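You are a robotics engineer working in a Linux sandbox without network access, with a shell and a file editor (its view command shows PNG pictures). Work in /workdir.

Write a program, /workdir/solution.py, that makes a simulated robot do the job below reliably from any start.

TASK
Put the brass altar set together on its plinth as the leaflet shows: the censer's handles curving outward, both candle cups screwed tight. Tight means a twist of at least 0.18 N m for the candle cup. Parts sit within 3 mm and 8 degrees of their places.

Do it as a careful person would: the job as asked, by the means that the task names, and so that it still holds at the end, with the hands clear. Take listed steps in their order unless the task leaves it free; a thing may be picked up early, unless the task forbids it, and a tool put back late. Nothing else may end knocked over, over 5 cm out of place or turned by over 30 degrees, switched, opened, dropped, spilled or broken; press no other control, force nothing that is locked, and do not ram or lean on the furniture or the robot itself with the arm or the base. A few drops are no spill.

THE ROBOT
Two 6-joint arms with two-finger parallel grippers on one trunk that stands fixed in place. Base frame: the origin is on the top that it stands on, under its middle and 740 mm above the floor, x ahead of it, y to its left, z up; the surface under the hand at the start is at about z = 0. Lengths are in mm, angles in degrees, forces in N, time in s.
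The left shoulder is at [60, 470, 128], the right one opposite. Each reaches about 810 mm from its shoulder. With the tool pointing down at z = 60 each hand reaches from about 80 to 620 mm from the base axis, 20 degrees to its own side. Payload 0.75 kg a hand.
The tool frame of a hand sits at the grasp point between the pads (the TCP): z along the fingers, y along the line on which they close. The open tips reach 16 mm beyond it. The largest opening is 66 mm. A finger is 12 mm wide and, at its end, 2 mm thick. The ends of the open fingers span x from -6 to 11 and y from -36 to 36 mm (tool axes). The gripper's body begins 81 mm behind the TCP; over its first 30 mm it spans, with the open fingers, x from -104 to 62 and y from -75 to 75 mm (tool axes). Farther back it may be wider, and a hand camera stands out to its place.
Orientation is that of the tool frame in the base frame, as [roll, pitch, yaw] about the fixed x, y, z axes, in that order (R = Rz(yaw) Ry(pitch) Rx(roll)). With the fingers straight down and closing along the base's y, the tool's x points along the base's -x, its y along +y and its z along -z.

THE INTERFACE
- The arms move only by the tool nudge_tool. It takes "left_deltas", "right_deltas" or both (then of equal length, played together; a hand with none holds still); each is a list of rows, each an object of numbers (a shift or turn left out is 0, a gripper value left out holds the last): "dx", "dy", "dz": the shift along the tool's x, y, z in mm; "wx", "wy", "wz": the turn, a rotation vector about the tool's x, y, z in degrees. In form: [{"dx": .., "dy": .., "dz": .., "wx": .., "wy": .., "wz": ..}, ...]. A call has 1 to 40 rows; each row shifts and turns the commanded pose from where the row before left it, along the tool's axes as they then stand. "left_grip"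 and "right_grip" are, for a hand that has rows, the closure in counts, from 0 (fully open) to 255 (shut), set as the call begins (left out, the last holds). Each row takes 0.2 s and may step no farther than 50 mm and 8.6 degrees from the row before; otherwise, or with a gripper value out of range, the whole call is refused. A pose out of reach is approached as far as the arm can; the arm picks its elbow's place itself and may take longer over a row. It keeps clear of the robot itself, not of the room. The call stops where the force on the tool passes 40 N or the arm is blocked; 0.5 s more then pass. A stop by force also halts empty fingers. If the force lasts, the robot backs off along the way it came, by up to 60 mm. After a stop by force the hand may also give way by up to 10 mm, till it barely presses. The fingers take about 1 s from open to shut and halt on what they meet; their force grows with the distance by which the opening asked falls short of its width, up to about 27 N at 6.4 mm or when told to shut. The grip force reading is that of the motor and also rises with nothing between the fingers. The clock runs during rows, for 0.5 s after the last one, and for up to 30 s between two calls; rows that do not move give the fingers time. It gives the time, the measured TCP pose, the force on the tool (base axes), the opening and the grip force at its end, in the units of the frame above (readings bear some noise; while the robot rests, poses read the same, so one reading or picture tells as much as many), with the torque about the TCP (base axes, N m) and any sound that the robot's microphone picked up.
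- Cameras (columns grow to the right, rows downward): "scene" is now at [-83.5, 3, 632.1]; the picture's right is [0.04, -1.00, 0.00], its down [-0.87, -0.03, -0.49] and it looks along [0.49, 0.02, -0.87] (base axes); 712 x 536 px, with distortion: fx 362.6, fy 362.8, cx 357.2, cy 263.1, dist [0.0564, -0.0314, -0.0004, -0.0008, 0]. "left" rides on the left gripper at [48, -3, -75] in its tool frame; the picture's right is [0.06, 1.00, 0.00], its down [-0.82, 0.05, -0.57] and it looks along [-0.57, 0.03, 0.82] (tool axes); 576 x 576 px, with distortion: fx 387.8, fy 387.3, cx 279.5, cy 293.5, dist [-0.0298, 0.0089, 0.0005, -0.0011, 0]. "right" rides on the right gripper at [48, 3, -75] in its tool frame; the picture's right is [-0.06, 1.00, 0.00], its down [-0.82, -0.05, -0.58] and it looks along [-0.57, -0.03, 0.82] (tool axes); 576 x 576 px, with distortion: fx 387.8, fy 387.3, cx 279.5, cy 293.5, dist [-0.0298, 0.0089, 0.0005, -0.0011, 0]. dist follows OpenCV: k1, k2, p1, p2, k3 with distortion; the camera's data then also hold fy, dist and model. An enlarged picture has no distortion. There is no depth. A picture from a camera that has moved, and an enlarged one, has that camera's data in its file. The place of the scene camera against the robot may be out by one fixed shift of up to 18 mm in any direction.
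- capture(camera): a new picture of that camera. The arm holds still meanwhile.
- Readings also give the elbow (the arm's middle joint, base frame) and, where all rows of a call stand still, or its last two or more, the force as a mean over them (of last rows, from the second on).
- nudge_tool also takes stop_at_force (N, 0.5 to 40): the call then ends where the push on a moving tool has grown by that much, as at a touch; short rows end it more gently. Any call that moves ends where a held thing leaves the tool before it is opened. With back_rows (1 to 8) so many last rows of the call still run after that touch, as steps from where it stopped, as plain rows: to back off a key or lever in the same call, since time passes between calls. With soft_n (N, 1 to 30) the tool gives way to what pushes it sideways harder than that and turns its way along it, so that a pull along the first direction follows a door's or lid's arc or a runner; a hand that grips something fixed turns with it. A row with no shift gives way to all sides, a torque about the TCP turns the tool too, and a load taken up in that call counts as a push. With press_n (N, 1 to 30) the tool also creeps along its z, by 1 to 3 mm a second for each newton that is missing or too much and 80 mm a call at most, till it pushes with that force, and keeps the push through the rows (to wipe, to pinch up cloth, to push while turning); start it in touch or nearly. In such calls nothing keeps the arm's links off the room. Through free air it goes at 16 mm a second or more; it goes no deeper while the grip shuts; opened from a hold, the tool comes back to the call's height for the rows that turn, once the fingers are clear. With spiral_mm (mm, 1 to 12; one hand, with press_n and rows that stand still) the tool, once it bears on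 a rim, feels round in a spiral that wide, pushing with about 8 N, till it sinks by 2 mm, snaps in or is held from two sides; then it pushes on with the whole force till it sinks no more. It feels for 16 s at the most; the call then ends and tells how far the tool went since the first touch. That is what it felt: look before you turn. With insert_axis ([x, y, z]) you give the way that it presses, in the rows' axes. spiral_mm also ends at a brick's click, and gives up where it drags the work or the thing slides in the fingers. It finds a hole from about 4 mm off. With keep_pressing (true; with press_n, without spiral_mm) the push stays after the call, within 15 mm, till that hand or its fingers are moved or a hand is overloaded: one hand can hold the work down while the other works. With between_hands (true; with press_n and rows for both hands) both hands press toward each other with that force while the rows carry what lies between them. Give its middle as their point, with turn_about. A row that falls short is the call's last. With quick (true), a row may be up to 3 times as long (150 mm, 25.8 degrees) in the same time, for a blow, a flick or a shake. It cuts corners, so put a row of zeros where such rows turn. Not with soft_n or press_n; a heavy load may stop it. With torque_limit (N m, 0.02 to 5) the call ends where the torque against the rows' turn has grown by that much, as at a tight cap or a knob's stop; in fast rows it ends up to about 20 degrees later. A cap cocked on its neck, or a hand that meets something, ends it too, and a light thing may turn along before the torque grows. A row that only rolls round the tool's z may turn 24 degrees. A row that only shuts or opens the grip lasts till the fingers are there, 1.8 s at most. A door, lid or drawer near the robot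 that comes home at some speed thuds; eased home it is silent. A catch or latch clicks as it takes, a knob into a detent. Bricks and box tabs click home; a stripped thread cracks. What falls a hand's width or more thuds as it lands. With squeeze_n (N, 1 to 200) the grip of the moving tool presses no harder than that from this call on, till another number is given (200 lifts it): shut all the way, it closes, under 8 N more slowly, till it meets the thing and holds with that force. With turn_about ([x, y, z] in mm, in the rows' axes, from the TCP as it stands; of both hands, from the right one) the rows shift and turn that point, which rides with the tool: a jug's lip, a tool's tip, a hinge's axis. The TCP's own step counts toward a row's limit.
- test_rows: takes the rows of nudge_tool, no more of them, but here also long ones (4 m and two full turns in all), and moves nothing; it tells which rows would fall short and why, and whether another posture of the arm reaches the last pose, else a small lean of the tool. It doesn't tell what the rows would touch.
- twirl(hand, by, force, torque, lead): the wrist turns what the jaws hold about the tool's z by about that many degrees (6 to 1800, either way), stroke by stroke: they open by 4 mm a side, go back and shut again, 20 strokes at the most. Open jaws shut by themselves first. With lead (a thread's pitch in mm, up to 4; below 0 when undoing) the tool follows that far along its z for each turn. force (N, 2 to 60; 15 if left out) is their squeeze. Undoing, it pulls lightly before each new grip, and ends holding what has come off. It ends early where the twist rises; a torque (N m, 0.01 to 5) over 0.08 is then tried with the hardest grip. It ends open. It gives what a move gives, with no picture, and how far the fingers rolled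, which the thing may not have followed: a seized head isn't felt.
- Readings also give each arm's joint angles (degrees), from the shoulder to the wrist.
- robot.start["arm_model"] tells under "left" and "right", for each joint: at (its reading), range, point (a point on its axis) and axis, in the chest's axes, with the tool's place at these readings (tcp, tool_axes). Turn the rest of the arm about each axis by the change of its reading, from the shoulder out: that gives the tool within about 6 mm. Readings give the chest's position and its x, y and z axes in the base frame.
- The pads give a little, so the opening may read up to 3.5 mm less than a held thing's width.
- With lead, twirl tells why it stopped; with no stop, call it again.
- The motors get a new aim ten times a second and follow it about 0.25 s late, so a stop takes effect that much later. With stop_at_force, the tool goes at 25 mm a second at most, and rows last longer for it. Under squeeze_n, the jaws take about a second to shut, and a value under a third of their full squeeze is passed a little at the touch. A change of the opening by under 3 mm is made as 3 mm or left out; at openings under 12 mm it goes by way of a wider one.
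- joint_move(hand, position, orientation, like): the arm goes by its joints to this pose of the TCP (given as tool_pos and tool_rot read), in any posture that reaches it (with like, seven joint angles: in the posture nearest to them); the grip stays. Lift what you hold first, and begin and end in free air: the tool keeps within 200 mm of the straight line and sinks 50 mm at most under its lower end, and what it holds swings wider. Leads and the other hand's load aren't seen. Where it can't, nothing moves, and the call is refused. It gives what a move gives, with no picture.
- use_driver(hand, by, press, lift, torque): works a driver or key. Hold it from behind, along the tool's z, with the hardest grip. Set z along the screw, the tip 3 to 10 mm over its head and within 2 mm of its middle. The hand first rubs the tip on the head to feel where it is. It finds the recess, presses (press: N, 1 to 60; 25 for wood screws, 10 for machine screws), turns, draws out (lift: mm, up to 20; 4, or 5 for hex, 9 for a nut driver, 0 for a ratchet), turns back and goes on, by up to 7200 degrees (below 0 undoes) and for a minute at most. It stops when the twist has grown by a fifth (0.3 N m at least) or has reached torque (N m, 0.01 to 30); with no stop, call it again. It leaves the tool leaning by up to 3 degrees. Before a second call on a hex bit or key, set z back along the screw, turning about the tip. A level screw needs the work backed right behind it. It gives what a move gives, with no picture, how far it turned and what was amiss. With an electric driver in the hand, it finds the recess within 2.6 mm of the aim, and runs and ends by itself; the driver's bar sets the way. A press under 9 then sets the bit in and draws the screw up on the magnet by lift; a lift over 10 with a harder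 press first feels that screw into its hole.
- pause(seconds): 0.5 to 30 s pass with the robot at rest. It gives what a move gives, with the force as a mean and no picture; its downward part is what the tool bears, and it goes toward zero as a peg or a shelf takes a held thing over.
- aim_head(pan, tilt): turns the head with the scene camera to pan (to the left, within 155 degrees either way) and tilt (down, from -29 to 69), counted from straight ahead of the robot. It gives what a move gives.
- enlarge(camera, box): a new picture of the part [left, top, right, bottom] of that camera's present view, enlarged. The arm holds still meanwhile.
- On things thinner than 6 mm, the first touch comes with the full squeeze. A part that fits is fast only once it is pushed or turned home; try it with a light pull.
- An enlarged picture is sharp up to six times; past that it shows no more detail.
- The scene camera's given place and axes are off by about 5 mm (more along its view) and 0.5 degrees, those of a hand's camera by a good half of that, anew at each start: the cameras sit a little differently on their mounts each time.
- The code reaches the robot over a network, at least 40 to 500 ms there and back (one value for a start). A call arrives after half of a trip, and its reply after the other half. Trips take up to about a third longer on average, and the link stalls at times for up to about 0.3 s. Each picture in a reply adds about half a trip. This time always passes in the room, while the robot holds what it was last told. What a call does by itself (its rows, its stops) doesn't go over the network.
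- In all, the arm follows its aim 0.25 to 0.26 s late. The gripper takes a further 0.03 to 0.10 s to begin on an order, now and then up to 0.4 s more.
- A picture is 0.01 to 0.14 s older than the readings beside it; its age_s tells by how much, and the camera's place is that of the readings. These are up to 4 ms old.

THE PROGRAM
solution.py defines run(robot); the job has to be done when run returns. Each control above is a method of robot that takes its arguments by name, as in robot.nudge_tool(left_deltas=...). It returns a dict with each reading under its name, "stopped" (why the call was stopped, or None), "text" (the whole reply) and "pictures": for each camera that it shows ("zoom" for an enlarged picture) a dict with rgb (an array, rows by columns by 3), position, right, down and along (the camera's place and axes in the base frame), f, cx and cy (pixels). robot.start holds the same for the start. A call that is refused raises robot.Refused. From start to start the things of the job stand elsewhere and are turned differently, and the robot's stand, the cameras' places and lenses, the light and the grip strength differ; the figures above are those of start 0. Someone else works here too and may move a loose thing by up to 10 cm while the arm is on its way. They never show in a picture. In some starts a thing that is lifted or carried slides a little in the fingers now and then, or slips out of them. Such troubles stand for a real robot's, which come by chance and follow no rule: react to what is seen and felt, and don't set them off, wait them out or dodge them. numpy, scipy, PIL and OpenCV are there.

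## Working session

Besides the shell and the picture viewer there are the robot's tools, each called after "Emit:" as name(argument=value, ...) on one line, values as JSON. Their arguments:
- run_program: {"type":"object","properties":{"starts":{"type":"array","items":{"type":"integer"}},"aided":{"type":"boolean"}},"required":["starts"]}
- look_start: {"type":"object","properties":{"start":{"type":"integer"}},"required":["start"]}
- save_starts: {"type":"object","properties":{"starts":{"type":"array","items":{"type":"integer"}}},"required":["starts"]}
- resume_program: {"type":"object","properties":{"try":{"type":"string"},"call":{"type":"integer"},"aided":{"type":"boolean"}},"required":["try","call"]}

Start 0 reads:
clock: 0.0
left_tool_pos: [388.5, 410.1, 297.5]
left_tool_rot: [179.8, -0.5, -180.0]
left_force: [0.2, 0.4, 0.5]
left_torque: [0.01, -0.01, 0.01]
left_opening: 66.0
left_grasp_force: 0.1
left_joint angles: [10.4, -3.1, 0.0, 80.3, -0.1, 103.4, 10.3]
left_elbow: [103.0, 461.9, 430.9]
right_tool_pos: [350.5, -47.7, 216.4]
right_tool_rot: [-179.2, -0.6, -179.9]
right_force: [-0.8, -0.3, -0.8]
right_torque: [0.05, -0.05, 0.0]
right_opening: 66.0
right_grasp_force: 0.0
right_joint angles: [55.4, 37.0, 0.0, 36.8, 0.1, 107.2, 55.4]
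right_elbow: [188.9, -282.1, 332.1]
chest position: [-0.2, -0.0, 128.0]
chest axes: [[1.0, 0.0, 0.0], [0.0, 1.0, 0.0], [0.0, 0.0, 1.0]]
head pan, tilt: [2.2, 60.6]
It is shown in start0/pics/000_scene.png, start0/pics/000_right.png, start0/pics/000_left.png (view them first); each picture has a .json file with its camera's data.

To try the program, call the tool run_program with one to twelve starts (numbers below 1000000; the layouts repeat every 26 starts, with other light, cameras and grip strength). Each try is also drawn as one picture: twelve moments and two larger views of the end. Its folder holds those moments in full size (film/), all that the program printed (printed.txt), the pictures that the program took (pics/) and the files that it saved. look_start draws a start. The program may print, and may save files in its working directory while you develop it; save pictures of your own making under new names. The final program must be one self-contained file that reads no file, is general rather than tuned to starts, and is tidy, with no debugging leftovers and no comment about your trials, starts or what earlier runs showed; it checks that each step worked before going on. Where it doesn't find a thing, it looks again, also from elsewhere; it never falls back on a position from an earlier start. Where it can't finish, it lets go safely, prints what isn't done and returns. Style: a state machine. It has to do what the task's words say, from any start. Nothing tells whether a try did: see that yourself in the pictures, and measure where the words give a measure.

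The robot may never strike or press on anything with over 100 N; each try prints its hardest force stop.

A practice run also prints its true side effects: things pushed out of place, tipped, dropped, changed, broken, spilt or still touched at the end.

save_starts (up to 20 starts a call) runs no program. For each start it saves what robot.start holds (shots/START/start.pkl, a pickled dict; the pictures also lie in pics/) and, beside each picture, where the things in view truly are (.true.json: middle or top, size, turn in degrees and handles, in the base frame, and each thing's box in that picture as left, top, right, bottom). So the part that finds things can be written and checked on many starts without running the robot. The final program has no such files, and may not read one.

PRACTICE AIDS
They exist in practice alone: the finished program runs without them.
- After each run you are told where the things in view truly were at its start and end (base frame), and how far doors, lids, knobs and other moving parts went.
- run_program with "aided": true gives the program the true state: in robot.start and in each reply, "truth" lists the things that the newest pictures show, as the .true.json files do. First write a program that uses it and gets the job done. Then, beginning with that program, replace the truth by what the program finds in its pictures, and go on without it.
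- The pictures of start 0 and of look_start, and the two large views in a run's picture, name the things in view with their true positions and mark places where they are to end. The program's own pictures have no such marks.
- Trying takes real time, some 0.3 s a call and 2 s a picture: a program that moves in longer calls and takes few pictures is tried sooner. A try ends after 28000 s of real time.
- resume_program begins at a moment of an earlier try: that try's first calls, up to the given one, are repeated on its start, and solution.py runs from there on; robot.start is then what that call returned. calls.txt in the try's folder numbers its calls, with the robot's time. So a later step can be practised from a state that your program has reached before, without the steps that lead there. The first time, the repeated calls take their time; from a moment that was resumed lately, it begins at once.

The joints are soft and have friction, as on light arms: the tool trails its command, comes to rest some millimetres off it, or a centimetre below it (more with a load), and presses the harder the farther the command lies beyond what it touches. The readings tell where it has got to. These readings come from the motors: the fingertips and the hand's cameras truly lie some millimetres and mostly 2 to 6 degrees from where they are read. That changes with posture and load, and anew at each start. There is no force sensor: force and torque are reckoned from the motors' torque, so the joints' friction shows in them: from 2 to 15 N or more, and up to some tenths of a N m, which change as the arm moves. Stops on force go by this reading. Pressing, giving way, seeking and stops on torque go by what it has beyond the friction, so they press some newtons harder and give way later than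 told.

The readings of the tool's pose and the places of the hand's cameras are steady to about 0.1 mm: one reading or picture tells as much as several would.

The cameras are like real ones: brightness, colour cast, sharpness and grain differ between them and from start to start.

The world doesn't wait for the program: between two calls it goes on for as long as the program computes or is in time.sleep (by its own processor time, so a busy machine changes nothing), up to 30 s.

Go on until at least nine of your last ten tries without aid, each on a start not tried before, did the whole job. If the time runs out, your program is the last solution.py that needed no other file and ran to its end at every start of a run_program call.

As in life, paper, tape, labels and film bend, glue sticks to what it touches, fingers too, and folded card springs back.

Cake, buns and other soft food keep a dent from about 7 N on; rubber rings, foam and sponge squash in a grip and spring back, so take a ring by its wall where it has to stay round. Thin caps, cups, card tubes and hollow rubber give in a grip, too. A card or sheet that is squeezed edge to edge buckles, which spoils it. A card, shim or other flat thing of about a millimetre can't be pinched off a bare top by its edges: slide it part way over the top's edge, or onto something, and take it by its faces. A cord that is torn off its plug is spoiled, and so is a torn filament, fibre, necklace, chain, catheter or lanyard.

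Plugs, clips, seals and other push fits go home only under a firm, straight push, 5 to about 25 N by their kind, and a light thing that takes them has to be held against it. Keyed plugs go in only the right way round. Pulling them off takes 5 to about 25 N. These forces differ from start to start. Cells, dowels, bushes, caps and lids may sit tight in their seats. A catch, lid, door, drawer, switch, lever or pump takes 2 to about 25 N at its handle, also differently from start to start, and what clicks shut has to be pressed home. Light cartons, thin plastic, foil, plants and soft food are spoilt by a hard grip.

```bash
cd /workdir; ls -laR . | head -50; cat start0/pics/*.json; nproc; python3 -V; pip list 2>/dev/null | head -50
```

```text
.:
total 16
drwxr-xr-x  4 agent agent 4096 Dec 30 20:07 .
drwxr-xr-x 22 root  root  4096 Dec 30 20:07 ..
drwxr-xr-x  2 agent agent 4096 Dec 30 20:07 pics
drwxr-xr-x  3 agent agent 4096 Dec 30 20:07 start0

./pics:
total 8
drwxr-xr-x 2 agent agent 4096 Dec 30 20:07 .
drwxr-xr-x 4 agent agent 4096 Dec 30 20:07 ..

./start0:
total 12
drwxr-xr-x 3 agent agent 4096 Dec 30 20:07 .
drwxr-xr-x 4 agent agent 4096 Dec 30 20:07 ..
drwxr-xr-x 2 agent agent 4096 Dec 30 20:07 pics

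./start0/pics:
total 1276
drwxr-xr-x 2 agent agent   4096 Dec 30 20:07 .
drwxr-xr-x 3 agent agent   4096 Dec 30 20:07 ..
-rw-r--r-- 1 agent agent    271 Jan  1  1970 000_left.json
-rw-r--r-- 1 agent agent 407421 Jan  1  1970 000_left.png
-rw-r--r-- 1 agent agent    275 Jan  1  1970 000_right.json
-rw-r--r-- 1 agent agent 351144 Jan  1  1970 000_right.png
-rw-r--r-- 1 agent agent    273 Jan  1  1970 000_scene.json
-rw-r--r-- 1 agent agent 522618 Jan  1  1970 000_scene.png
{"position": [341.3, 406.5, 373.2], "right": [-0.0591, 0.9982, 0.004], "down": [0.8217, 0.0464, 0.568], "along": [0.5668, 0.0369, -0.823], "f": 387.8, "cx": 279.5, "cy": 293.5, "fy": 387.3, "dist": [-0.0298, 0.0089, 0.0005, -0.0011, 0], "model": "radial", "age_s": 0.032}{"position": [303.8, -43.2, 291.5], "right": [0.0592, 0.9982, -0.0145], "down": [0.8216, -0.0404, 0.5686], "along": [0.5669, -0.0455, -0.8225], "f": 387.8, "cx": 279.5, "cy": 293.5, "fy": 387.3, "dist": [-0.0298, 0.0089, 0.0005, -0.0011, 0], "model": "radial", "age_s": 0.02}{"position": [-83.5, 3.0, 632.1], "right": [0.0391, -0.9992, 0.0], "down": [-0.8705, -0.0341, -0.4911], "along": [0.4907, 0.0192, -0.8711], "f": 362.6, "cx": 357.2, "cy": 263.1, "fy": 362.8, "dist": [0.0564, -0.0314, -0.0004, -0.0008, 0], "model": "radial", "age_s": 0.025}2
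Python 3.13.15
```

View /workdir/start0/pics/000_scene.png

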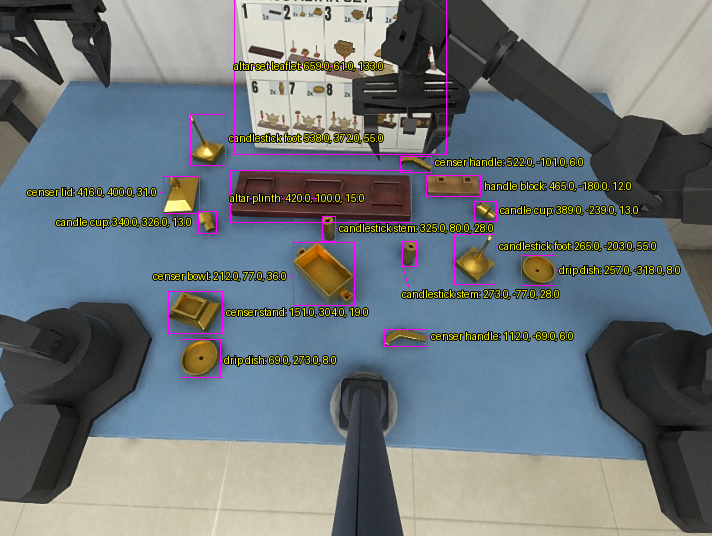

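View /workdir/start0/pics/000_right.png

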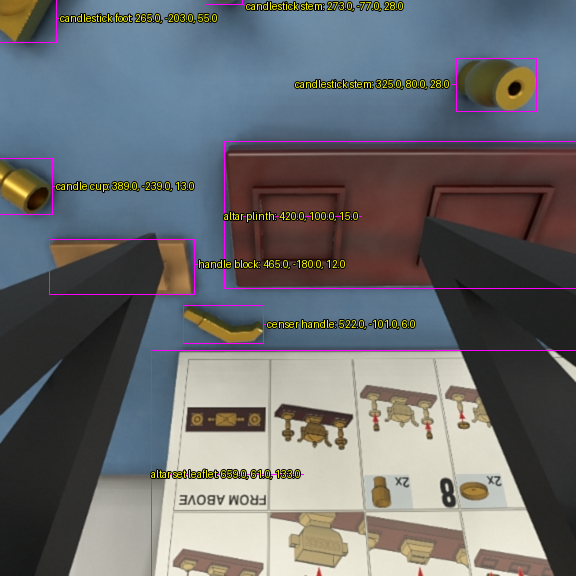

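View /workdir/start0/pics/000_left.png

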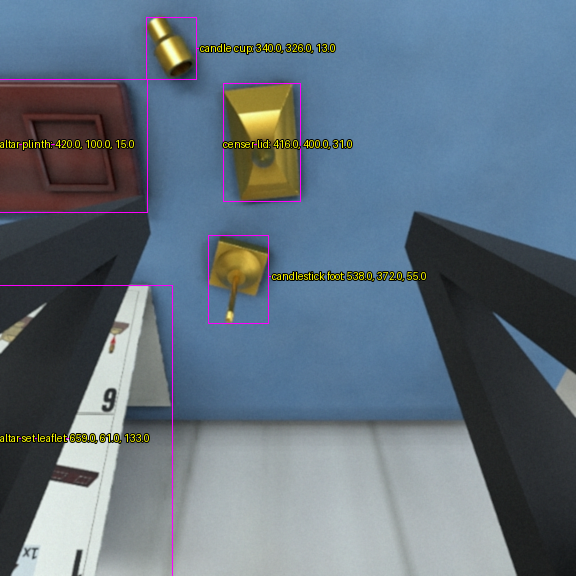

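Emit:
save_starts(starts=[0,1,2,3,4,5,6,7,8,9,10,11,12])

```text
shots/0: start.pkl, pics/000_scene.true.json, pics/000_right.true.json, pics/000_left.true.json
shots/1: start.pkl, pics/000_scene.true.json, pics/000_right.true.json, pics/000_left.true.json
shots/2: start.pkl, pics/000_scene.true.json, pics/000_right.true.json, pics/000_left.true.json
shots/3: start.pkl, pics/000_scene.true.json, pics/000_right.true.json, pics/000_left.true.json
shots/4: start.pkl, pics/000_scene.true.json, pics/000_right.true.json, pics/000_left.true.json
shots/5: start.pkl, pics/000_scene.true.json, pics/000_right.true.json, pics/000_left.true.json
shots/6: start.pkl, pics/000_scene.true.json, pics/000_right.true.json, pics/000_left.true.json
shots/7: start.pkl, pics/000_scene.true.json, pics/000_right.true.json, pics/000_left.true.json
shots/8: start.pkl, pics/000_scene.true.json, pics/000_right.true.json, pics/000_left.true.json
shots/9: start.pkl, pics/000_scene.true.json, pics/000_right.true.json, pics/000_left.true.json
shots/10: start.pkl, pics/000_scene.true.json, pics/000_right.true.json, pics/000_left.true.json
shots/11: start.pkl, pics/000_scene.true.json, pics/000_right.true.json, pics/000_left.true.json
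shots/12: start.pkl, pics/000_scene.true.json, pics/000_right.true.json, pics/000_left.true.json
```

Emit:
save_starts(starts=[13,14,15,16,17,18,19,20,21,22,23,24,25])

```text
shots/13: start.pkl, pics/000_scene.true.json, pics/000_right.true.json, pics/000_left.true.json
shots/14: start.pkl, pics/000_scene.true.json, pics/000_right.true.json, pics/000_left.true.json
shots/15: start.pkl, pics/000_scene.true.json, pics/000_right.true.json, pics/000_left.true.json
shots/16: start.pkl, pics/000_scene.true.json, pics/000_right.true.json, pics/000_left.true.json
shots/17: start.pkl, pics/000_scene.true.json, pics/000_right.true.json, pics/000_left.true.json
shots/18: start.pkl, pics/000_scene.true.json, pics/000_right.true.json, pics/000_left.true.json
shots/19: start.pkl, pics/000_scene.true.json, pics/000_right.true.json, pics/000_left.true.json
shots/20: start.pkl, pics/000_scene.true.json, pics/000_right.true.json, pics/000_left.true.json
shots/21: start.pkl, pics/000_scene.true.json, pics/000_right.true.json, pics/000_left.true.json
shots/22: start.pkl, pics/000_scene.true.json, pics/000_right.true.json, pics/000_left.true.json
shots/23: start.pkl, pics/000_scene.true.json, pics/000_right.true.json, pics/000_left.true.json
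shots/24: start.pkl, pics/000_scene.true.json, pics/000_right.true.json, pics/000_left.true.json
shots/25: start.pkl, pics/000_scene.true.json, pics/000_right.true.json, pics/000_left.true.json
```

```bash
cd /workdir; python3 - <<'E'
import pickle, numpy as np
s=pickle.load(open('shots/0/start.pkl','rb'))
for k,v in s.items():
    if k=='pictures':
        for c,p in v.items():
            print(c,{a:(b.shape if hasattr(b,'shape') and a=='rgb' else b) for a,b in p.items()})
    else: print(k,':',v)
E
```

```text
stopped : None
text : clock: 0.0
left_tool_pos: [388.5, 410.1, 297.5]
left_tool_rot: [179.8, -0.5, -180.0]
left_force: [0.2, 0.4, 0.5]
left_torque: [0.01, -0.01, 0.01]
left_opening: 66.0
left_grasp_force: 0.1
left_joint angles: [10.4, -3.1, 0.0, 80.3, -0.1, 103.4, 10.3]
left_elbow: [103.0, 461.9, 430.9]
right_tool_pos: [350.5, -47.7, 216.4]
right_tool_rot: [-179.2, -0.6, -179.9]
right_force: [-0.8, -0.3, -0.8]
right_torque: [0.05, -0.05, 0.0]
right_opening: 66.0
right_grasp_force: 0.0
right_joint angles: [55.4, 37.0, 0.0, 36.8, 0.1, 107.2, 55.4]
right_elbow: [188.9, -282.1, 332.1]
chest position: [-0.2, -0.0, 128.0]
chest axes: [[1.0, 0.0, 0.0], [0.0, 1.0, 0.0], [0.0, 0.0, 1.0]]
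head pan, tilt: [2.2, 60.6]
clock : 0.0
left_tool_pos : [388.5, 410.1, 297.5]
left_tool_rot : [179.8, -0.5, -180.0]
left_force : [0.2, 0.4, 0.5]
left_torque : [0.01, -0.01, 0.01]
left_opening : 66.0
left_grasp_force : 0.1
left_joint angles : [10.4, -3.1, 0.0, 80.3, -0.1, 103.4, 10.3]
left_elbow : [103.0, 461.9, 430.9]
right_tool_pos : [350.5, -47.7, 216.4]
right_tool_rot : [-179.2, -0.6, -179.9]
right_force : [-0.8, -0.3, -0.8]
right_torque : [0.05, -0.05, 0.0]
right_opening : 66.0
right_grasp_force : 0.0
right_joint angles : [55.4, 37.0, 0.0, 36.8, 0.1, 107.2, 55.4]
right_elbow : [188.9, -282.1, 332.1]
chest position : [-0.2, -0.0, 128.0]
chest axes : [[1.0, 0.0, 0.0], [0.0, 1.0, 0.0], [0.0, 0.0, 1.0]]
head pan, tilt : [2.2, 60.6]
scene {'position': array([-83.5,   3. , 632.1]), 'right': array([ 0.0391, -0.9992,  0.    ]), 'down': array([-0.8705, -0.0341, -0.4911]), 'along': array([ 0.4907,  0.0192, -0.8711]), 'f': 362.6, 'cx': 357.2, 'cy': 263.1, 'fy': 362.8, 'dist': array([ 0.0564, -0.0314, -0.0004, -0.0008,  0.    ]), 'model': 'radial', 'age_s': 0.025, 'rgb': (536, 712, 3)}
right {'position': array([303.8, -43.2, 291.5]), 'right': array([ 0.0592,  0.9982, -0.0145]), 'down': array([ 0.8216, -0.0404,  0.5686]), 'along': array([ 0.5669, -0.0455, -0.8225]), 'f': 387.8, 'cx': 279.5, 'cy': 293.5, 'fy': 387.3, 'dist': array([-0.0298,  0.0089,  0.0005, -0.0011,  0.    ]), 'model': 'radial', 'age_s': 0.02, 'rgb': (576, 576, 3)}
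left {'position': array([341.3, 406.5, 373.2]), 'right': array([-0.0591,  0.9982,  0.004 ]), 'down': array([0.8217, 0.0464, 0.568 ]), 'along': array([ 0.5668,  0.0369, -0.823 ]), 'f': 387.8, 'cx': 279.5, 'cy': 293.5, 'fy': 387.3, 'dist': array([-0.0298,  0.0089,  0.0005, -0.0011,  0.    ]), 'model': 'radial', 'age_s': 0.032, 'rgb': (576, 576, 3)}
arm_model : {'left': {'at': [10.42, -3.09, 0.0, 80.31, -0.14, 103.39, 10.32], 'range': [[-175.0, 175.0], [-104.0, 70.0], [0.0, 0.0], [2.0, 178.0], [-175.0, 175.0], [-105.0, 126.0], [-175.0, 175.0]], 'point': [[60.0, 470.0, -48.0], [60.0, 470.0, 0.0], [60.0, 470.0, 0.0], [102.6, 462.2, 302.8], [294.4, 426.9, 347.0], [390.3, 409.3, 369.2], [389.3, 409.7, 264.4]], 'axis': [[0.0, 0.0, -1.0], [0.1808, 0.9835, 0.0], [0.0, 0.0, 0.0], [0.1808, 0.9835, 0.0], [-0.9591, 0.1763, -0.2212], [0.1803, 0.9836, 0.0023], [0.01, -0.0042, 0.9999]], 'slides': [False, False, False, False, False, False, False], 'tcp': [388.4, 410.1, 169.4], 'tool_axes': [[-1.0, 0.0004, 0.0092], [0.0004, 1.0, 0.0042], [-0.0092, 0.0042, -0.9999]]}, 'right': {'at': [55.45, 36.95, 0.0, 36.76, 0.07, 107.24, 55.36], 'range': [[-175.0, 175.0], [-104.0, 70.0], [0.0, 0.0], [2.0, 178.0], [-175.0, 175.0], [-105.0, 126.0], [-175.0, 175.0]], 'point': [[60.0, -470.0, -48.0], [60.0, -470.0, 0.0], [60.0, -470.0, 0.0], [189.3, -282.3, 204.0], [298.2, -124.2, 260.0], [352.6, -45.1, 288.1], [351.5, -46.5, 183.4]], 'axis': [[0.0, 0.0, 1.0], [-0.8236, 0.5672, 0.0], [0.0, 0.0, 0.0], [-0.8236, 0.5672, 0.0], [0.5444, 0.7906, 0.2804], [-0.8238, 0.5669, 0.0011], [-0.0104, -0.0131, -0.9999]], 'slides': [False, False, False, False, False, False, False], 'tcp': [350.6, -47.7, 88.4], 'tool_axes': [[-1.0, -0.001, 0.0096], [-0.0011, 0.9999, -0.0131], [-0.0096, -0.0131, -0.9999]]}}
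```

```bash
cd /workdir; python3 - <<'E'
import json
for s in range(26):
    t=json.load(open(f'shots/{s}/pics/000_scene.true.json'))['things']
    print('== start',s, len(t))
    if s<4:
      for o in t: print('  ',o['name'],o['centre'],o['size'],o['yaw'],o['tilt'],{k:v for k,v in o.items() if k not in('name','centre','size','yaw','tilt','box','foot_top_z')})
import collections
d=collections.defaultdict(list)
for s in range(26):
    t=json.load(open(f'shots/{s}/pics/000_scene.true.json'))['things']
    for o in t: d[o['name']].append((s,o))
for n,l in d.items():
    print(n,len(l),collections.Counter((tuple(o['size']),o['tilt']) for s,o in l))
E
python3 - <<'E'
from PIL import Image
for k in range(2):
    W=Image.new('RGB',(712*3,536*3))
    for i in range(9):
        W.paste(Image.open(f'/workdir/shots/{k*9+i}/pics/000_scene.png'),(712*(i%3),536*(i//3)))
    W.save(f'/tmp/m{k}.png')
E
```

```text
== start 0 16
   altar plinth [420.0, 100.0, 15.0] [370.0, 110.0, 30.0] -90.0 0 {}
   censer stand [151.0, 304.0, 19.0] [72.0, 52.0, 38.0] 72.0 0 {}
   censer bowl [212.0, 77.0, 36.0] [134.0, 56.0, 72.0] 46.0 0 {}
   censer lid [416.0, 400.0, 31.0] [96.0, 58.0, 61.0] -174.0 0 {}
   censer handle [522.0, -101.0, 6.0] [32.0, 12.0, 69.0] 143.0 90 {}
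   candlestick foot [538.0, 372.0, 55.0] [52.0, 52.0, 109.0] -16.0 0 {}
   candlestick stem [325.0, 80.0, 28.0] [25.0, 25.0, 56.0] 75.0 0 {}
   drip dish [69.0, 273.0, 8.0] [58.0, 58.0, 16.0] -179.0 0 {}
   censer handle [112.0, -69.0, 6.0] [32.0, 12.0, 69.0] 169.0 90 {}
   candlestick foot [265.0, -203.0, 55.0] [52.0, 52.0, 109.0] 44.0 0 {}
   candlestick stem [273.0, -77.0, 28.0] [25.0, 25.0, 56.0] 18.0 0 {}
   drip dish [257.0, -318.0, 8.0] [58.0, 58.0, 16.0] -73.0 0 {}
   candle cup [340.0, 326.0, 13.0] [27.0, 27.0, 36.0] -150.0 76 {}
   candle cup [389.0, -239.0, 13.0] [27.0, 27.0, 36.0] -123.0 76 {}
   handle block [465.0, -180.0, 12.0] [110.0, 50.0, 24.0] -90.0 0 {}
   altar set leaflet [659.0, 61.0, 133.0] [420.0, 193.0, 265.0] -90.0 0 {}
== start 1 16
   altar plinth [433.0, 61.0, 15.0] [370.0, 110.0, 30.0] -89.0 0 {}
   censer stand [110.0, 127.0, 19.0] [72.0, 52.0, 38.0] 45.0 0 {}
   censer bowl [196.0, 0.0, 36.0] [134.0, 56.0, 72.0] 147.0 0 {}
   censer lid [510.0, 345.0, 31.0] [96.0, 58.0, 61.0] -144.0 0 {}
   censer handle [328.0, 95.0, 6.0] [32.0, 12.0, 69.0] 91.0 90 {}
   candlestick foot [280.0, 185.0, 55.0] [52.0, 52.0, 109.0] 120.0 0 {}
   candlestick stem [299.0, 362.0, 28.0] [25.0, 25.0, 56.0] 48.0 0 {}
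   drip dish [170.0, 221.0, 8.0] [58.0, 58.0, 16.0] 103.0 0 {}
   censer handle [464.0, -353.0, 6.0] [32.0, 12.0, 69.0] -74.0 90 {}
   candlestick foot [336.0, -199.0, 55.0] [52.0, 52.0, 109.0] -148.0 0 {}
   candlestick stem [331.0, 309.0, 28.0] [25.0, 25.0, 56.0] 1.0 0 {}
   drip dish [279.0, -289.0, 8.0] [58.0, 58.0, 16.0] -173.0 0 {}
   candle cup [211.0, 366.0, 13.0] [27.0, 27.0, 36.0] -12.0 76 {}
   candle cup [283.0, -95.0, 13.0] [27.0, 27.0, 36.0] 102.0 76 {}
   handle block [415.0, -230.0, 12.0] [110.0, 50.0, 24.0] -90.0 0 {}
   altar set leaflet [616.0, 52.0, 133.0] [420.0, 193.0, 265.0] -88.0 0 {}
== start 2 15
   altar plinth [420.0, 100.0, 15.0] [370.0, 110.0, 30.0] -90.0 0 {}
   censer stand [227.0, 250.0, 19.0] [72.0, 52.0, 38.0] 20.0 0 {}
   censer bowl [252.0, 11.0, 36.0] [134.0, 56.0, 72.0] -97.0 0 {}
   censer lid [443.0, 525.0, 31.0] [96.0, 58.0, 61.0] -176.0 0 {}
   censer handle [593.0, -200.0, 6.0] [32.0, 12.0, 69.0] -56.0 90 {}
   candlestick foot [336.0, 421.0, 55.0] [52.0, 52.0, 109.0] -103.0 0 {}
   candlestick stem [365.0, 346.0, 28.0] [25.0, 25.0, 56.0] 128.0 0 {}
   drip dish [227.0, 376.0, 8.0] [58.0, 58.0, 16.0] 13.0 0 {}
   censer handle [508.0, 13.0, 6.0] [32.0, 12.0, 69.0] 157.0 90 {}
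   candlestick foot [375.0, -245.0, 55.0] [52.0, 52.0, 109.0] 3.0 0 {}
   candlestick stem [317.0, -165.0, 28.0] [25.0, 25.0, 56.0] 120.0 0 {}
   drip dish [240.0, -343.0, 8.0] [58.0, 58.0, 16.0] 48.0 0 {}
   candle cup [444.0, 328.0, 13.0] [27.0, 27.0, 36.0] -166.0 76 {}
   candle cup [102.0, -160.0, 13.0] [27.0, 27.0, 36.0] 144.0 76 {}
   handle block [465.0, -180.0, 12.0] [110.0, 50.0, 24.0] -90.0 0 {}
== start 3 15
   altar plinth [403.0, 135.0, 15.0] [370.0, 110.0, 30.0] -89.0 0 {}
   censer stand [277.0, 316.0, 19.0] [72.0, 52.0, 38.0] 82.0 0 {}
   censer bowl [264.0, 181.0, 36.0] [134.0, 56.0, 72.0] -111.0 0 {}
   censer lid [459.0, 421.0, 31.0] [96.0, 58.0, 61.0] 1.0 0 {}
   censer handle [601.0, -219.0, 6.0] [32.0, 12.0, 69.0] 140.0 90 {}
   candlestick foot [185.0, 327.0, 55.0] [52.0, 52.0, 109.0] -151.0 0 {}
   candlestick stem [463.0, 552.0, 28.0] [25.0, 25.0, 56.0] -55.0 0 {}
   drip dish [266.0, 449.0, 8.0] [58.0, 58.0, 16.0] 76.0 0 {}
   censer handle [173.0, 19.0, 6.0] [32.0, 12.0, 69.0] 160.0 90 {}
   candlestick foot [380.0, -212.0, 55.0] [52.0, 52.0, 109.0] -123.0 0 {}
   candlestick stem [64.0, -54.0, 28.0] [25.0, 25.0, 56.0] -22.0 0 {}
   drip dish [385.0, -122.0, 8.0] [58.0, 58.0, 16.0] 18.0 0 {}
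   candle cup [353.0, 470.0, 13.0] [27.0, 27.0, 36.0] -51.0 76 {}
   candle cup [295.0, -143.0, 13.0] [27.0, 27.0, 36.0] 4.0 76 {}
   handle block [465.0, -130.0, 12.0] [110.0, 50.0, 24.0] -90.0 0 {}
== start 4 15
== start 5 15
== start 6 16
== start 7 16
== start 8 15
== start 9 15
== start 10 16
== start 11 15
== start 12 15
== start 13 16
== start 14 16
== start 15 16
== start 16 16
== start 17 15
== start 18 16
== start 19 16
== start 20 15
== start 21 16
== start 22 16
== start 23 16
== start 24 15
== start 25 16
altar plinth 26 Counter({((370.0, 110.0, 30.0), 0): 26})
censer stand 26 Counter({((72.0, 52.0, 38.0), 0): 26})
censer bowl 26 Counter({((134.0, 56.0, 72.0), 0): 26})
censer lid 26 Counter({((96.0, 58.0, 61.0), 0): 26})
censer handle 52 Counter({((32.0, 12.0, 69.0), 90): 52})
candlestick foot 52 Counter({((52.0, 52.0, 109.0), 0): 52})
candlestick stem 52 Counter({((25.0, 25.0, 56.0), 0): 52})
drip dish 52 Counter({((58.0, 58.0, 16.0), 0): 52})
candle cup 52 Counter({((27.0, 27.0, 36.0), 76): 52})
handle block 26 Counter({((110.0, 50.0, 24.0), 0): 26})
altar set leaflet 15 Counter({((420.0, 193.0, 265.0), 0): 15})
```

View /tmp/m0.png

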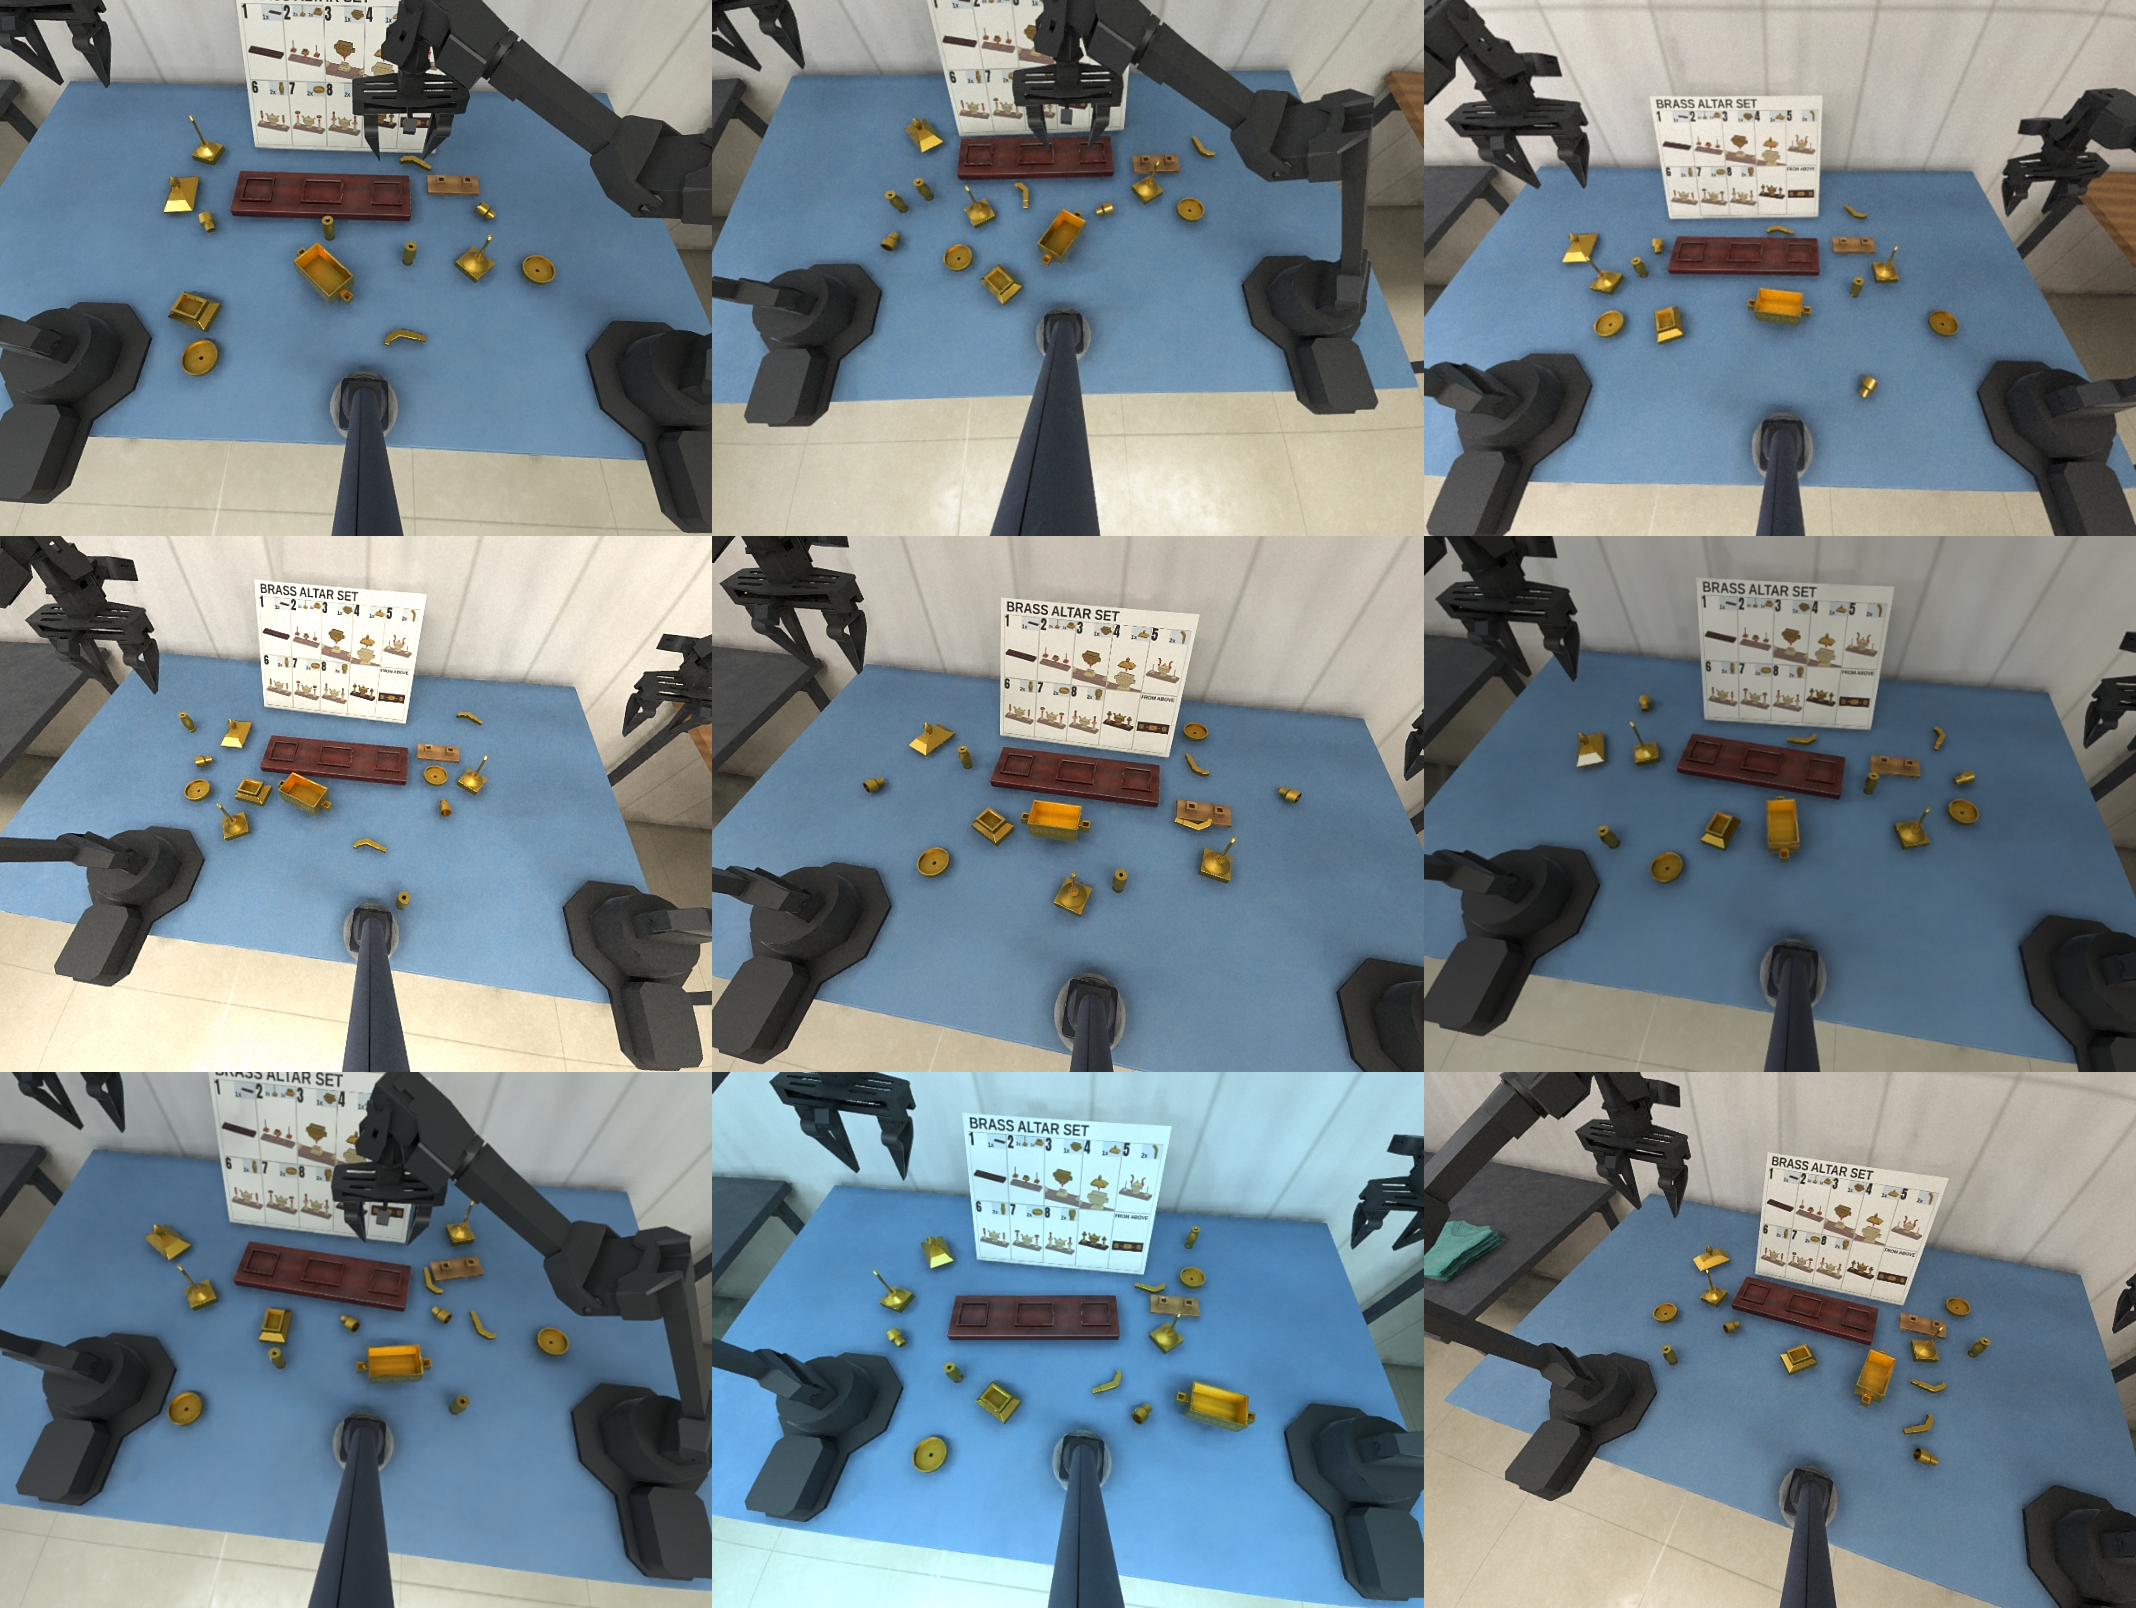

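```bash
cd /workdir; cat > solution.py <<'E'
import numpy as np, json
from PIL import Image
def run(robot):
    s=robot.start
    print([k for k in s])
    print(json.dumps(s.get('truth'),default=str)[:6000])
    n=0
    def z(box,name,cam='scene'):
        r=robot.enlarge(camera=cam,box=box)
        p=r['pictures']['zoom']
        print(name,p['rgb'].shape,{k:v for k,v in p.items() if k!='rgb'})
        Image.fromarray(p['rgb']).save(name+'.png')
        return r
    r=z([220,90,410,225],'leaf_all')
    print(r['text'])
    for i in range(3):
        for j in range(2):
            z([225+i*55,105+j*55,225+i*55+70,105+j*55+60],f'leaf_{j}{i}')
    z([120,220,260,320],'a')
    z([160,280,280,370],'b')
    z([300,260,420,350],'c')
    z([390,190,510,310],'d')
    z([230,210,410,300],'e')
E
```

```text
(no output)
```

Emit:
run_program(starts=[2], aided=true)

```text
start 2: the program ran to its end; ended at 7 s after 12 calls; force stops 0; side effects: none; picture: runs/003_start2/film.png
truly, at the start (base frame, mm): altar plinth middle [420.0, 100.0, 15.0], turned -90.0 degrees; censer stand middle [227.0, 250.0, 19.0], turned 20.0 degrees; censer bowl middle [252.0, 11.0, 36.0], turned -97.0 degrees; censer lid middle [443.0, 525.0, 31.0], turned -176.0 degrees; censer handle middle [593.0, -200.0, 6.0], turned -56.0 degrees; candlestick foot middle [336.0, 421.0, 55.0], turned -103.0 degrees; candlestick stem middle [365.0, 346.0, 28.0], turned 128.0 degrees; drip dish middle [227.0, 376.0, 8.0], turned 13.0 degrees; censer handle middle [508.0, 13.0, 6.0], turned 157.0 degrees; candlestick foot middle [375.0, -245.0, 55.0], turned 3.0 degrees; candlestick stem middle [317.0, -165.0, 28.0], turned 120.0 degrees; drip dish middle [240.0, -343.0, 8.0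], turned 48.0 degrees; candle cup middle [444.0, 328.0, 13.0], turned -166.0 degrees; candle cup middle [102.0, -160.0, 13.0], turned 144.0 degrees; handle block middle [465.0, -180.0, 12.0], turned -90.0 degrees
truly, at the end (base frame, mm): altar plinth middle [420.0, 100.0, 15.0], turned -90.0 degrees; censer stand middle [227.0, 250.0, 19.0], turned 20.0 degrees; censer bowl middle [252.0, 11.0, 36.0], turned -97.0 degrees; censer lid middle [443.0, 525.0, 31.0], turned -176.0 degrees; censer handle middle [593.0, -200.0, 6.0], turned -56.0 degrees; candlestick foot middle [336.0, 421.0, 55.0], turned -103.0 degrees; candlestick stem middle [365.0, 346.0, 28.0], turned 128.0 degrees; drip dish middle [227.0, 376.0, 8.0], turned 13.0 degrees; censer handle middle [508.0, 13.0, 6.0], turned 157.0 degrees; candlestick foot middle [375.0, -245.0, 55.0], turned 3.0 degrees; candlestick stem middle [317.0, -165.0, 28.0], turned 120.0 degrees; drip dish middle [240.0, -343.0, 8.0], turned 48.0 degrees; candle cup middle [444.0, 328.0, 13.0], turned -166.0 degrees; candle cup middle [102.0, -160.0, 13.0], turned 144.0 degrees; handle block middle [465.0, -180.0, 12.0], turned -90.0 degrees
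712, 3) {'position': array([-73.4,   0.9, 642.4]), 'right': array([ 0.0099, -1.    ,  0.    ]), 'down': array([-0.8029, -0.0079, -0.5961]), 'along': array([ 0.5961,  0.0059, -0.8029]), 'f': 2812.7, 'cx': 1225.9, 'cy': 924.1, 'age_s': 0.036}
leaf_01 (539, 712, 3) {'position': array([-73.4,   0.9, 642.4]), 'right': array([ 0.0099, -1.    ,  0.    ]), 'down': array([-0.8029, -0.0079, -0.5961]), 'along': array([ 0.5961,  0.0059, -0.8029]), 'f': 2849.0, 'cx': 738.5, 'cy': 1429.3, 'age_s': 0.041}
leaf_11 (539, 712, 3) {'position': array([-73.4,   0.9, 642.4]), 'right': array([ 0.0099, -1.    ,  0.    ]), 'down': array([-0.8029, -0.0079, -0.5961]), 'along': array([ 0.5961,  0.0059, -0.8029]), 'f': 2812.7, 'cx': 735.2, 'cy': 926.4, 'age_s': 0.05}
leaf_02 (539, 712, 3) {'position': array([-73.4,   0.9, 642.4]), 'right': array([ 0.0099, -1.    ,  0.    ]), 'down': array([-0.8029, -0.0079, -0.5961]), 'along': array([ 0.5961,  0.0059, -0.8029]), 'f': 2857.2, 'cx': 238.8, 'cy': 1433.4, 'age_s': 0.046}
leaf_12 (539, 712, 3) {'position': array([-73.4,   0.9, 642.4]), 'right': array([ 0.0099, -1.    ,  0.    ]), 'down': array([-0.8029, -0.0079, -0.5961]), 'along': array([ 0.5961,  0.0059, -0.8029]), 'f': 2816.7, 'cx': 240.5, 'cy': 927.7, 'age_s': 0.051}
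a (539, 712, 3) {'position': array([-73.4,   0.9, 642.4]), 'right': array([ 0.0099, -1.    ,  0.    ]), 'down': array([-0.8029, -0.0079, -0.5961]), 'along': array([ 0.5961,  0.0059, -0.8029]), 'f': 1637.0, 'cx': 1219.6, 'cy': 233.3, 'age_s': 0.034}
b (539, 712, 3) {'position': array([-73.4,   0.9, 642.4]), 'right': array([ 0.0099, -1.    ,  0.    ]), 'down': array([-0.8029, -0.0079, -0.5961]), 'along': array([ 0.5961,  0.0059, -0.8029]), 'f': 1876.9, 'cx': 1170.8, 'cy': -100.4, 'age_s': 0.043}
c (539, 712, 3) {'position': array([-73.4,   0.9, 642.4]), 'right': array([ 0.0099, -1.    ,  0.    ]), 'down': array([-0.8029, -0.0079, -0.5961]), 'along': array([ 0.5961,  0.0059, -0.8029]), 'f': 1849.2, 'cx': 339.1, 'cy': 21.5, 'age_s': 0.045}
d (539, 712, 3) {'position': array([-73.4,   0.9, 642.4]), 'right': array([ 0.0099, -1.    ,  0.    ]), 'down': array([-0.8029, -0.0079, -0.5961]), 'along': array([ 0.5961,  0.0059, -0.8029]), 'f': 1400.4, 'cx': -58.1, 'cy': 327.8, 'age_s': 0.037}
e (539, 712, 3) {'position': array([-73.4,   0.9, 642.4]), 'right': array([ 0.0099, -1.    ,  0.    ]), 'down': array([-0.8029, -0.0079, -0.5961]), 'along': array([ 0.5961,  0.0059, -0.8029]), 'f': 1238.9, 'cx': 501.8, 'cy': 301.4, 'age_s': 0.023}
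```

```bash
cd /workdir; ls -R runs/003_start2; head -c 5000 runs/003_start2/printed.txt; cat runs/003_start2/calls.txt
```

```text
runs/003_start2:
a.png
b.png
c.png
calls.txt
d.png
e.png
film
film.png
leaf_00.png
leaf_01.png
leaf_02.png
leaf_10.png
leaf_11.png
leaf_12.png
leaf_all.png
pics
printed.txt
solution.py

runs/003_start2/film:
00_0s.png
01_0s.png
02_0s.png
03_5s.png
04_5s.png
05_5s.png
06_5s.png
07_5s.png
08_5s.png
09_7s.png
10_7s.png
11_7s.png

runs/003_start2/pics:
000_left.json
000_left.png
000_right.json
000_right.png
000_scene.json
000_scene.png
001_zoom.json
001_zoom.png
002_zoom.json
002_zoom.png
003_zoom.json
003_zoom.png
004_zoom.json
004_zoom.png
005_zoom.json
005_zoom.png
006_zoom.json
006_zoom.png
007_zoom.json
007_zoom.png
008_zoom.json
008_zoom.png
009_zoom.json
009_zoom.png
011_zoom.json
011_zoom.png
012_zoom.json
012_zoom.png
013_zoom.json
013_zoom.png
['stopped', 'text', 'clock', 'left_tool_pos', 'left_tool_rot', 'left_force', 'left_torque', 'left_opening', 'left_grasp_force', 'left_joint angles', 'left_elbow', 'right_tool_pos', 'right_tool_rot', 'right_force', 'right_torque', 'right_opening', 'right_grasp_force', 'right_joint angles', 'right_elbow', 'chest position', 'chest axes', 'head pan, tilt', 'truth', 'pictures', 'arm_model']
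[{"name": "altar plinth", "centre": [420.0, 100.0, 15.0], "size": [370.0, 110.0, 30.0], "yaw": -90.0, "tilt": 0, "foot_top_z": [0.0, 30.0]}, {"name": "censer stand", "centre": [227.0, 250.0, 19.0], "size": [72.0, 52.0, 38.0], "yaw": 20.0, "tilt": 0, "foot_top_z": [0.0, 38.0]}, {"name": "censer bowl", "centre": [252.0, 11.0, 36.0], "size": [134.0, 56.0, 72.0], "yaw": -97.0, "tilt": 0, "foot_top_z": [0.0, 72.0]}, {"name": "censer lid", "centre": [443.0, 525.0, 31.0], "size": [96.0, 58.0, 61.0], "yaw": -176.0, "tilt": 0, "foot_top_z": [0.0, 61.0]}, {"name": "censer handle", "centre": [593.0, -200.0, 6.0], "size": [32.0, 12.0, 69.0], "yaw": -56.0, "tilt": 90, "foot_top_z": [0.0, 12.0]}, {"name": "candlestick foot", "centre": [336.0, 421.0, 55.0], "size": [52.0, 52.0, 109.0], "yaw": -103.0, "tilt": 0, "foot_top_z": [0.0, 109.0]}, {"name": "candlestick stem", "centre": [365.0, 346.0, 28.0], "size": [25.0, 25.0, 56.0], "yaw": 128.0, "tilt": 0, "foot_top_z": [0.0, 56.0]}, {"name": "drip dish", "centre": [227.0, 376.0, 8.0], "size": [58.0, 58.0, 16.0], "yaw": 13.0, "tilt": 0, "foot_top_z": [0.0, 16.0]}, {"name": "censer handle", "centre": [508.0, 13.0, 6.0], "size": [32.0, 12.0, 69.0], "yaw": 157.0, "tilt": 90, "foot_top_z": [0.0, 12.0]}, {"name": "candlestick foot", "centre": [375.0, -245.0, 55.0], "size": [52.0, 52.0, 109.0], "yaw": 3.0, "tilt": 0, "foot_top_z": [0.0, 109.0]}, {"name": "candlestick stem", "centre": [317.0, -165.0, 28.0], "size": [25.0, 25.0, 56.0], "yaw": 120.0, "tilt": 0, "foot_top_z": [0.0, 56.0]}, {"name": "drip dish", "centre": [240.0, -343.0, 8.0], "size": [58.0, 58.0, 16.0], "yaw": 48.0, "tilt": 0, "foot_top_z": [0.0, 16.0]}, {"name": "candle cup", "centre": [444.0, 328.0, 13.0], "size": [27.0, 27.0, 36.0], "yaw": -166.0, "tilt": 76, "foot_top_z": [-4.0,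 31.0]}, {"name": "candle cup", "centre": [102.0, -160.0, 13.0], "size": [27.0, 27.0, 36.0], "yaw": 144.0, "tilt": 76, "foot_top_z": [-4.0, 31.0]}, {"name": "handle block", "centre": [465.0, -180.0, 12.0], "size": [110.0, 50.0, 24.0], "yaw": -90.0, "tilt": 0, "foot_top_z": [0.0, 24.0]}]
leaf_all (539, 712, 3) {'position': array([-73.4,   0.9, 642.4]), 'right': array([ 0.0099, -1.    ,  0.    ]), 'down': array([-0.8029, -0.0079, -0.5961]), 'along': array([ 0.5961,  0.0059, -0.8029]), 'f': 1176.2, 'cx': 512.7, 'cy': 662.7, 'age_s': 0.044}
3.78 times; it has an f, cx and cy of its own
leaf_00 (539, 712, 3) {'position': array([-73.4,   0.9, 642.4]), 'right': array([ 0.0099, -1.    ,  0.    ]), 'down': array([-0.8029, -0.0079, -0.5961]), 'along': array([ 0.5961,  0.0059, -0.8029]), 'f': 2836.8, 'cx': 1229.5, 'cy': 1420.9, 'age_s': 0.047}
leaf_10 (539, 712, 3) {'position': array([-73.4,   0.9, 642.4]), 'right': array([ 0.0099, -1.    ,  0.    ]), 'down': array([-0.8029, -0.0079, -0.5961]), 'along': array([ 0.5961,  0.0059, -0.8029]), 'f': 2812.7, 'cx': 1225.9, 'cy': 924.1, 'age_s': 0.036}
leaf_01 (539, 712, 3) {'position': array([-73.4,   0.9, 642.4]), 'right': array([ 0.0099, -1.    ,  0.    ]), 'down': array([-0.8029, -0.0079, -0.5961]), 'along': array([ 0.5961,  0.0059, -0.8029]), 'f': 2849.0, 'cx': 738.5, 'cy': 1429.3, 'age_s': 0.041}
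leaf_11 (539, 712, 3) {'position': array([-73.4,   0.9, 642.4]), 'right': array([ 0.0099, -1.    ,  0.    ]), 'down': array([-0.8029, -0.0079, -0.5961]), 'along': array([ 0.5961,  0.0059, -0.8029]), 'f': 2812.7, 'cx': 735.2, 'cy': 926.4, 'age_s': 0.05}
leaf_02 (539, 712, 3) {'position': array([-73.4,   0.9, 642.4]), 'right': array([ 0.0099, -1.    ,  0.    ]), 'down': array([-0.8029, -0.0079, -0.5961]), 'along': array([ 0.5961,  0.0059, -0.8029]), 'f': 2857.2, 'cx': 238.8, 'cy': 1433.4, 'age_s': 0.046}
leaf_12 (539, 712, 3) {'position': array([-73.4,   0.9, 642.4]), 'right': array([ 0.0099, -1.    ,  0.    ]), 'down': array([-0.8029, -0.0079, -0.5961]), 'along': array([ 0.5961,  0.0059, -0.8029]), 'f': 2816.7, 'cx': 240.5, 'cy': 927.7, 'age_s': 0.051}
a (539, 712, 3) {'position': array([-73.4,   0.9, 642.4]), 'right': array([ 0.0099, -1.    ,  0.    ]), 'down': array([-0.8029, -0.0079, -0.5961]), 'along': array([ 0.5961,  0.0059, -0.8029]), 'f': 1637.0, 'cx': 1219.6, 'cy': 233.3, 'age_s': 0.034}
b (539, 712, 3) {'position': array([-73.4,   0.9, 642.4]), 'right': array([ 0.0099, -1.    ,  0.    ]), 'down': array([-0.8029, -0.0079, -0.5961]), 'along': array([ 0.5961,  0.0059, -0.8029]), 'f': 1876.9, 'cx': 1170.8, 'cy': -100.4, 'age_s': 0.043}
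c (539, 712, 3) {'position': array([-73.4,   0.9, 642.4]), 'right': array([ 0.0099, -1.    ,  0.    ]), 'down': array([-0.8029, -0.0079, -0.5961]), 'along': array([ 0.5961,  0.0059, -0.8029]), 'f1 0.2 s enlarge
2 0.7 s enlarge
3 1.3 s enlarge
4 2.0 s enlarge
5 2.7 s enlarge
6 3.3 s enlarge
7 4.0 s enlarge
8 4.6 s enlarge
9 5.2 s enlarge
10 5.9 s enlarge
11 6.5 s enlarge
12 7.2 s enlarge
```

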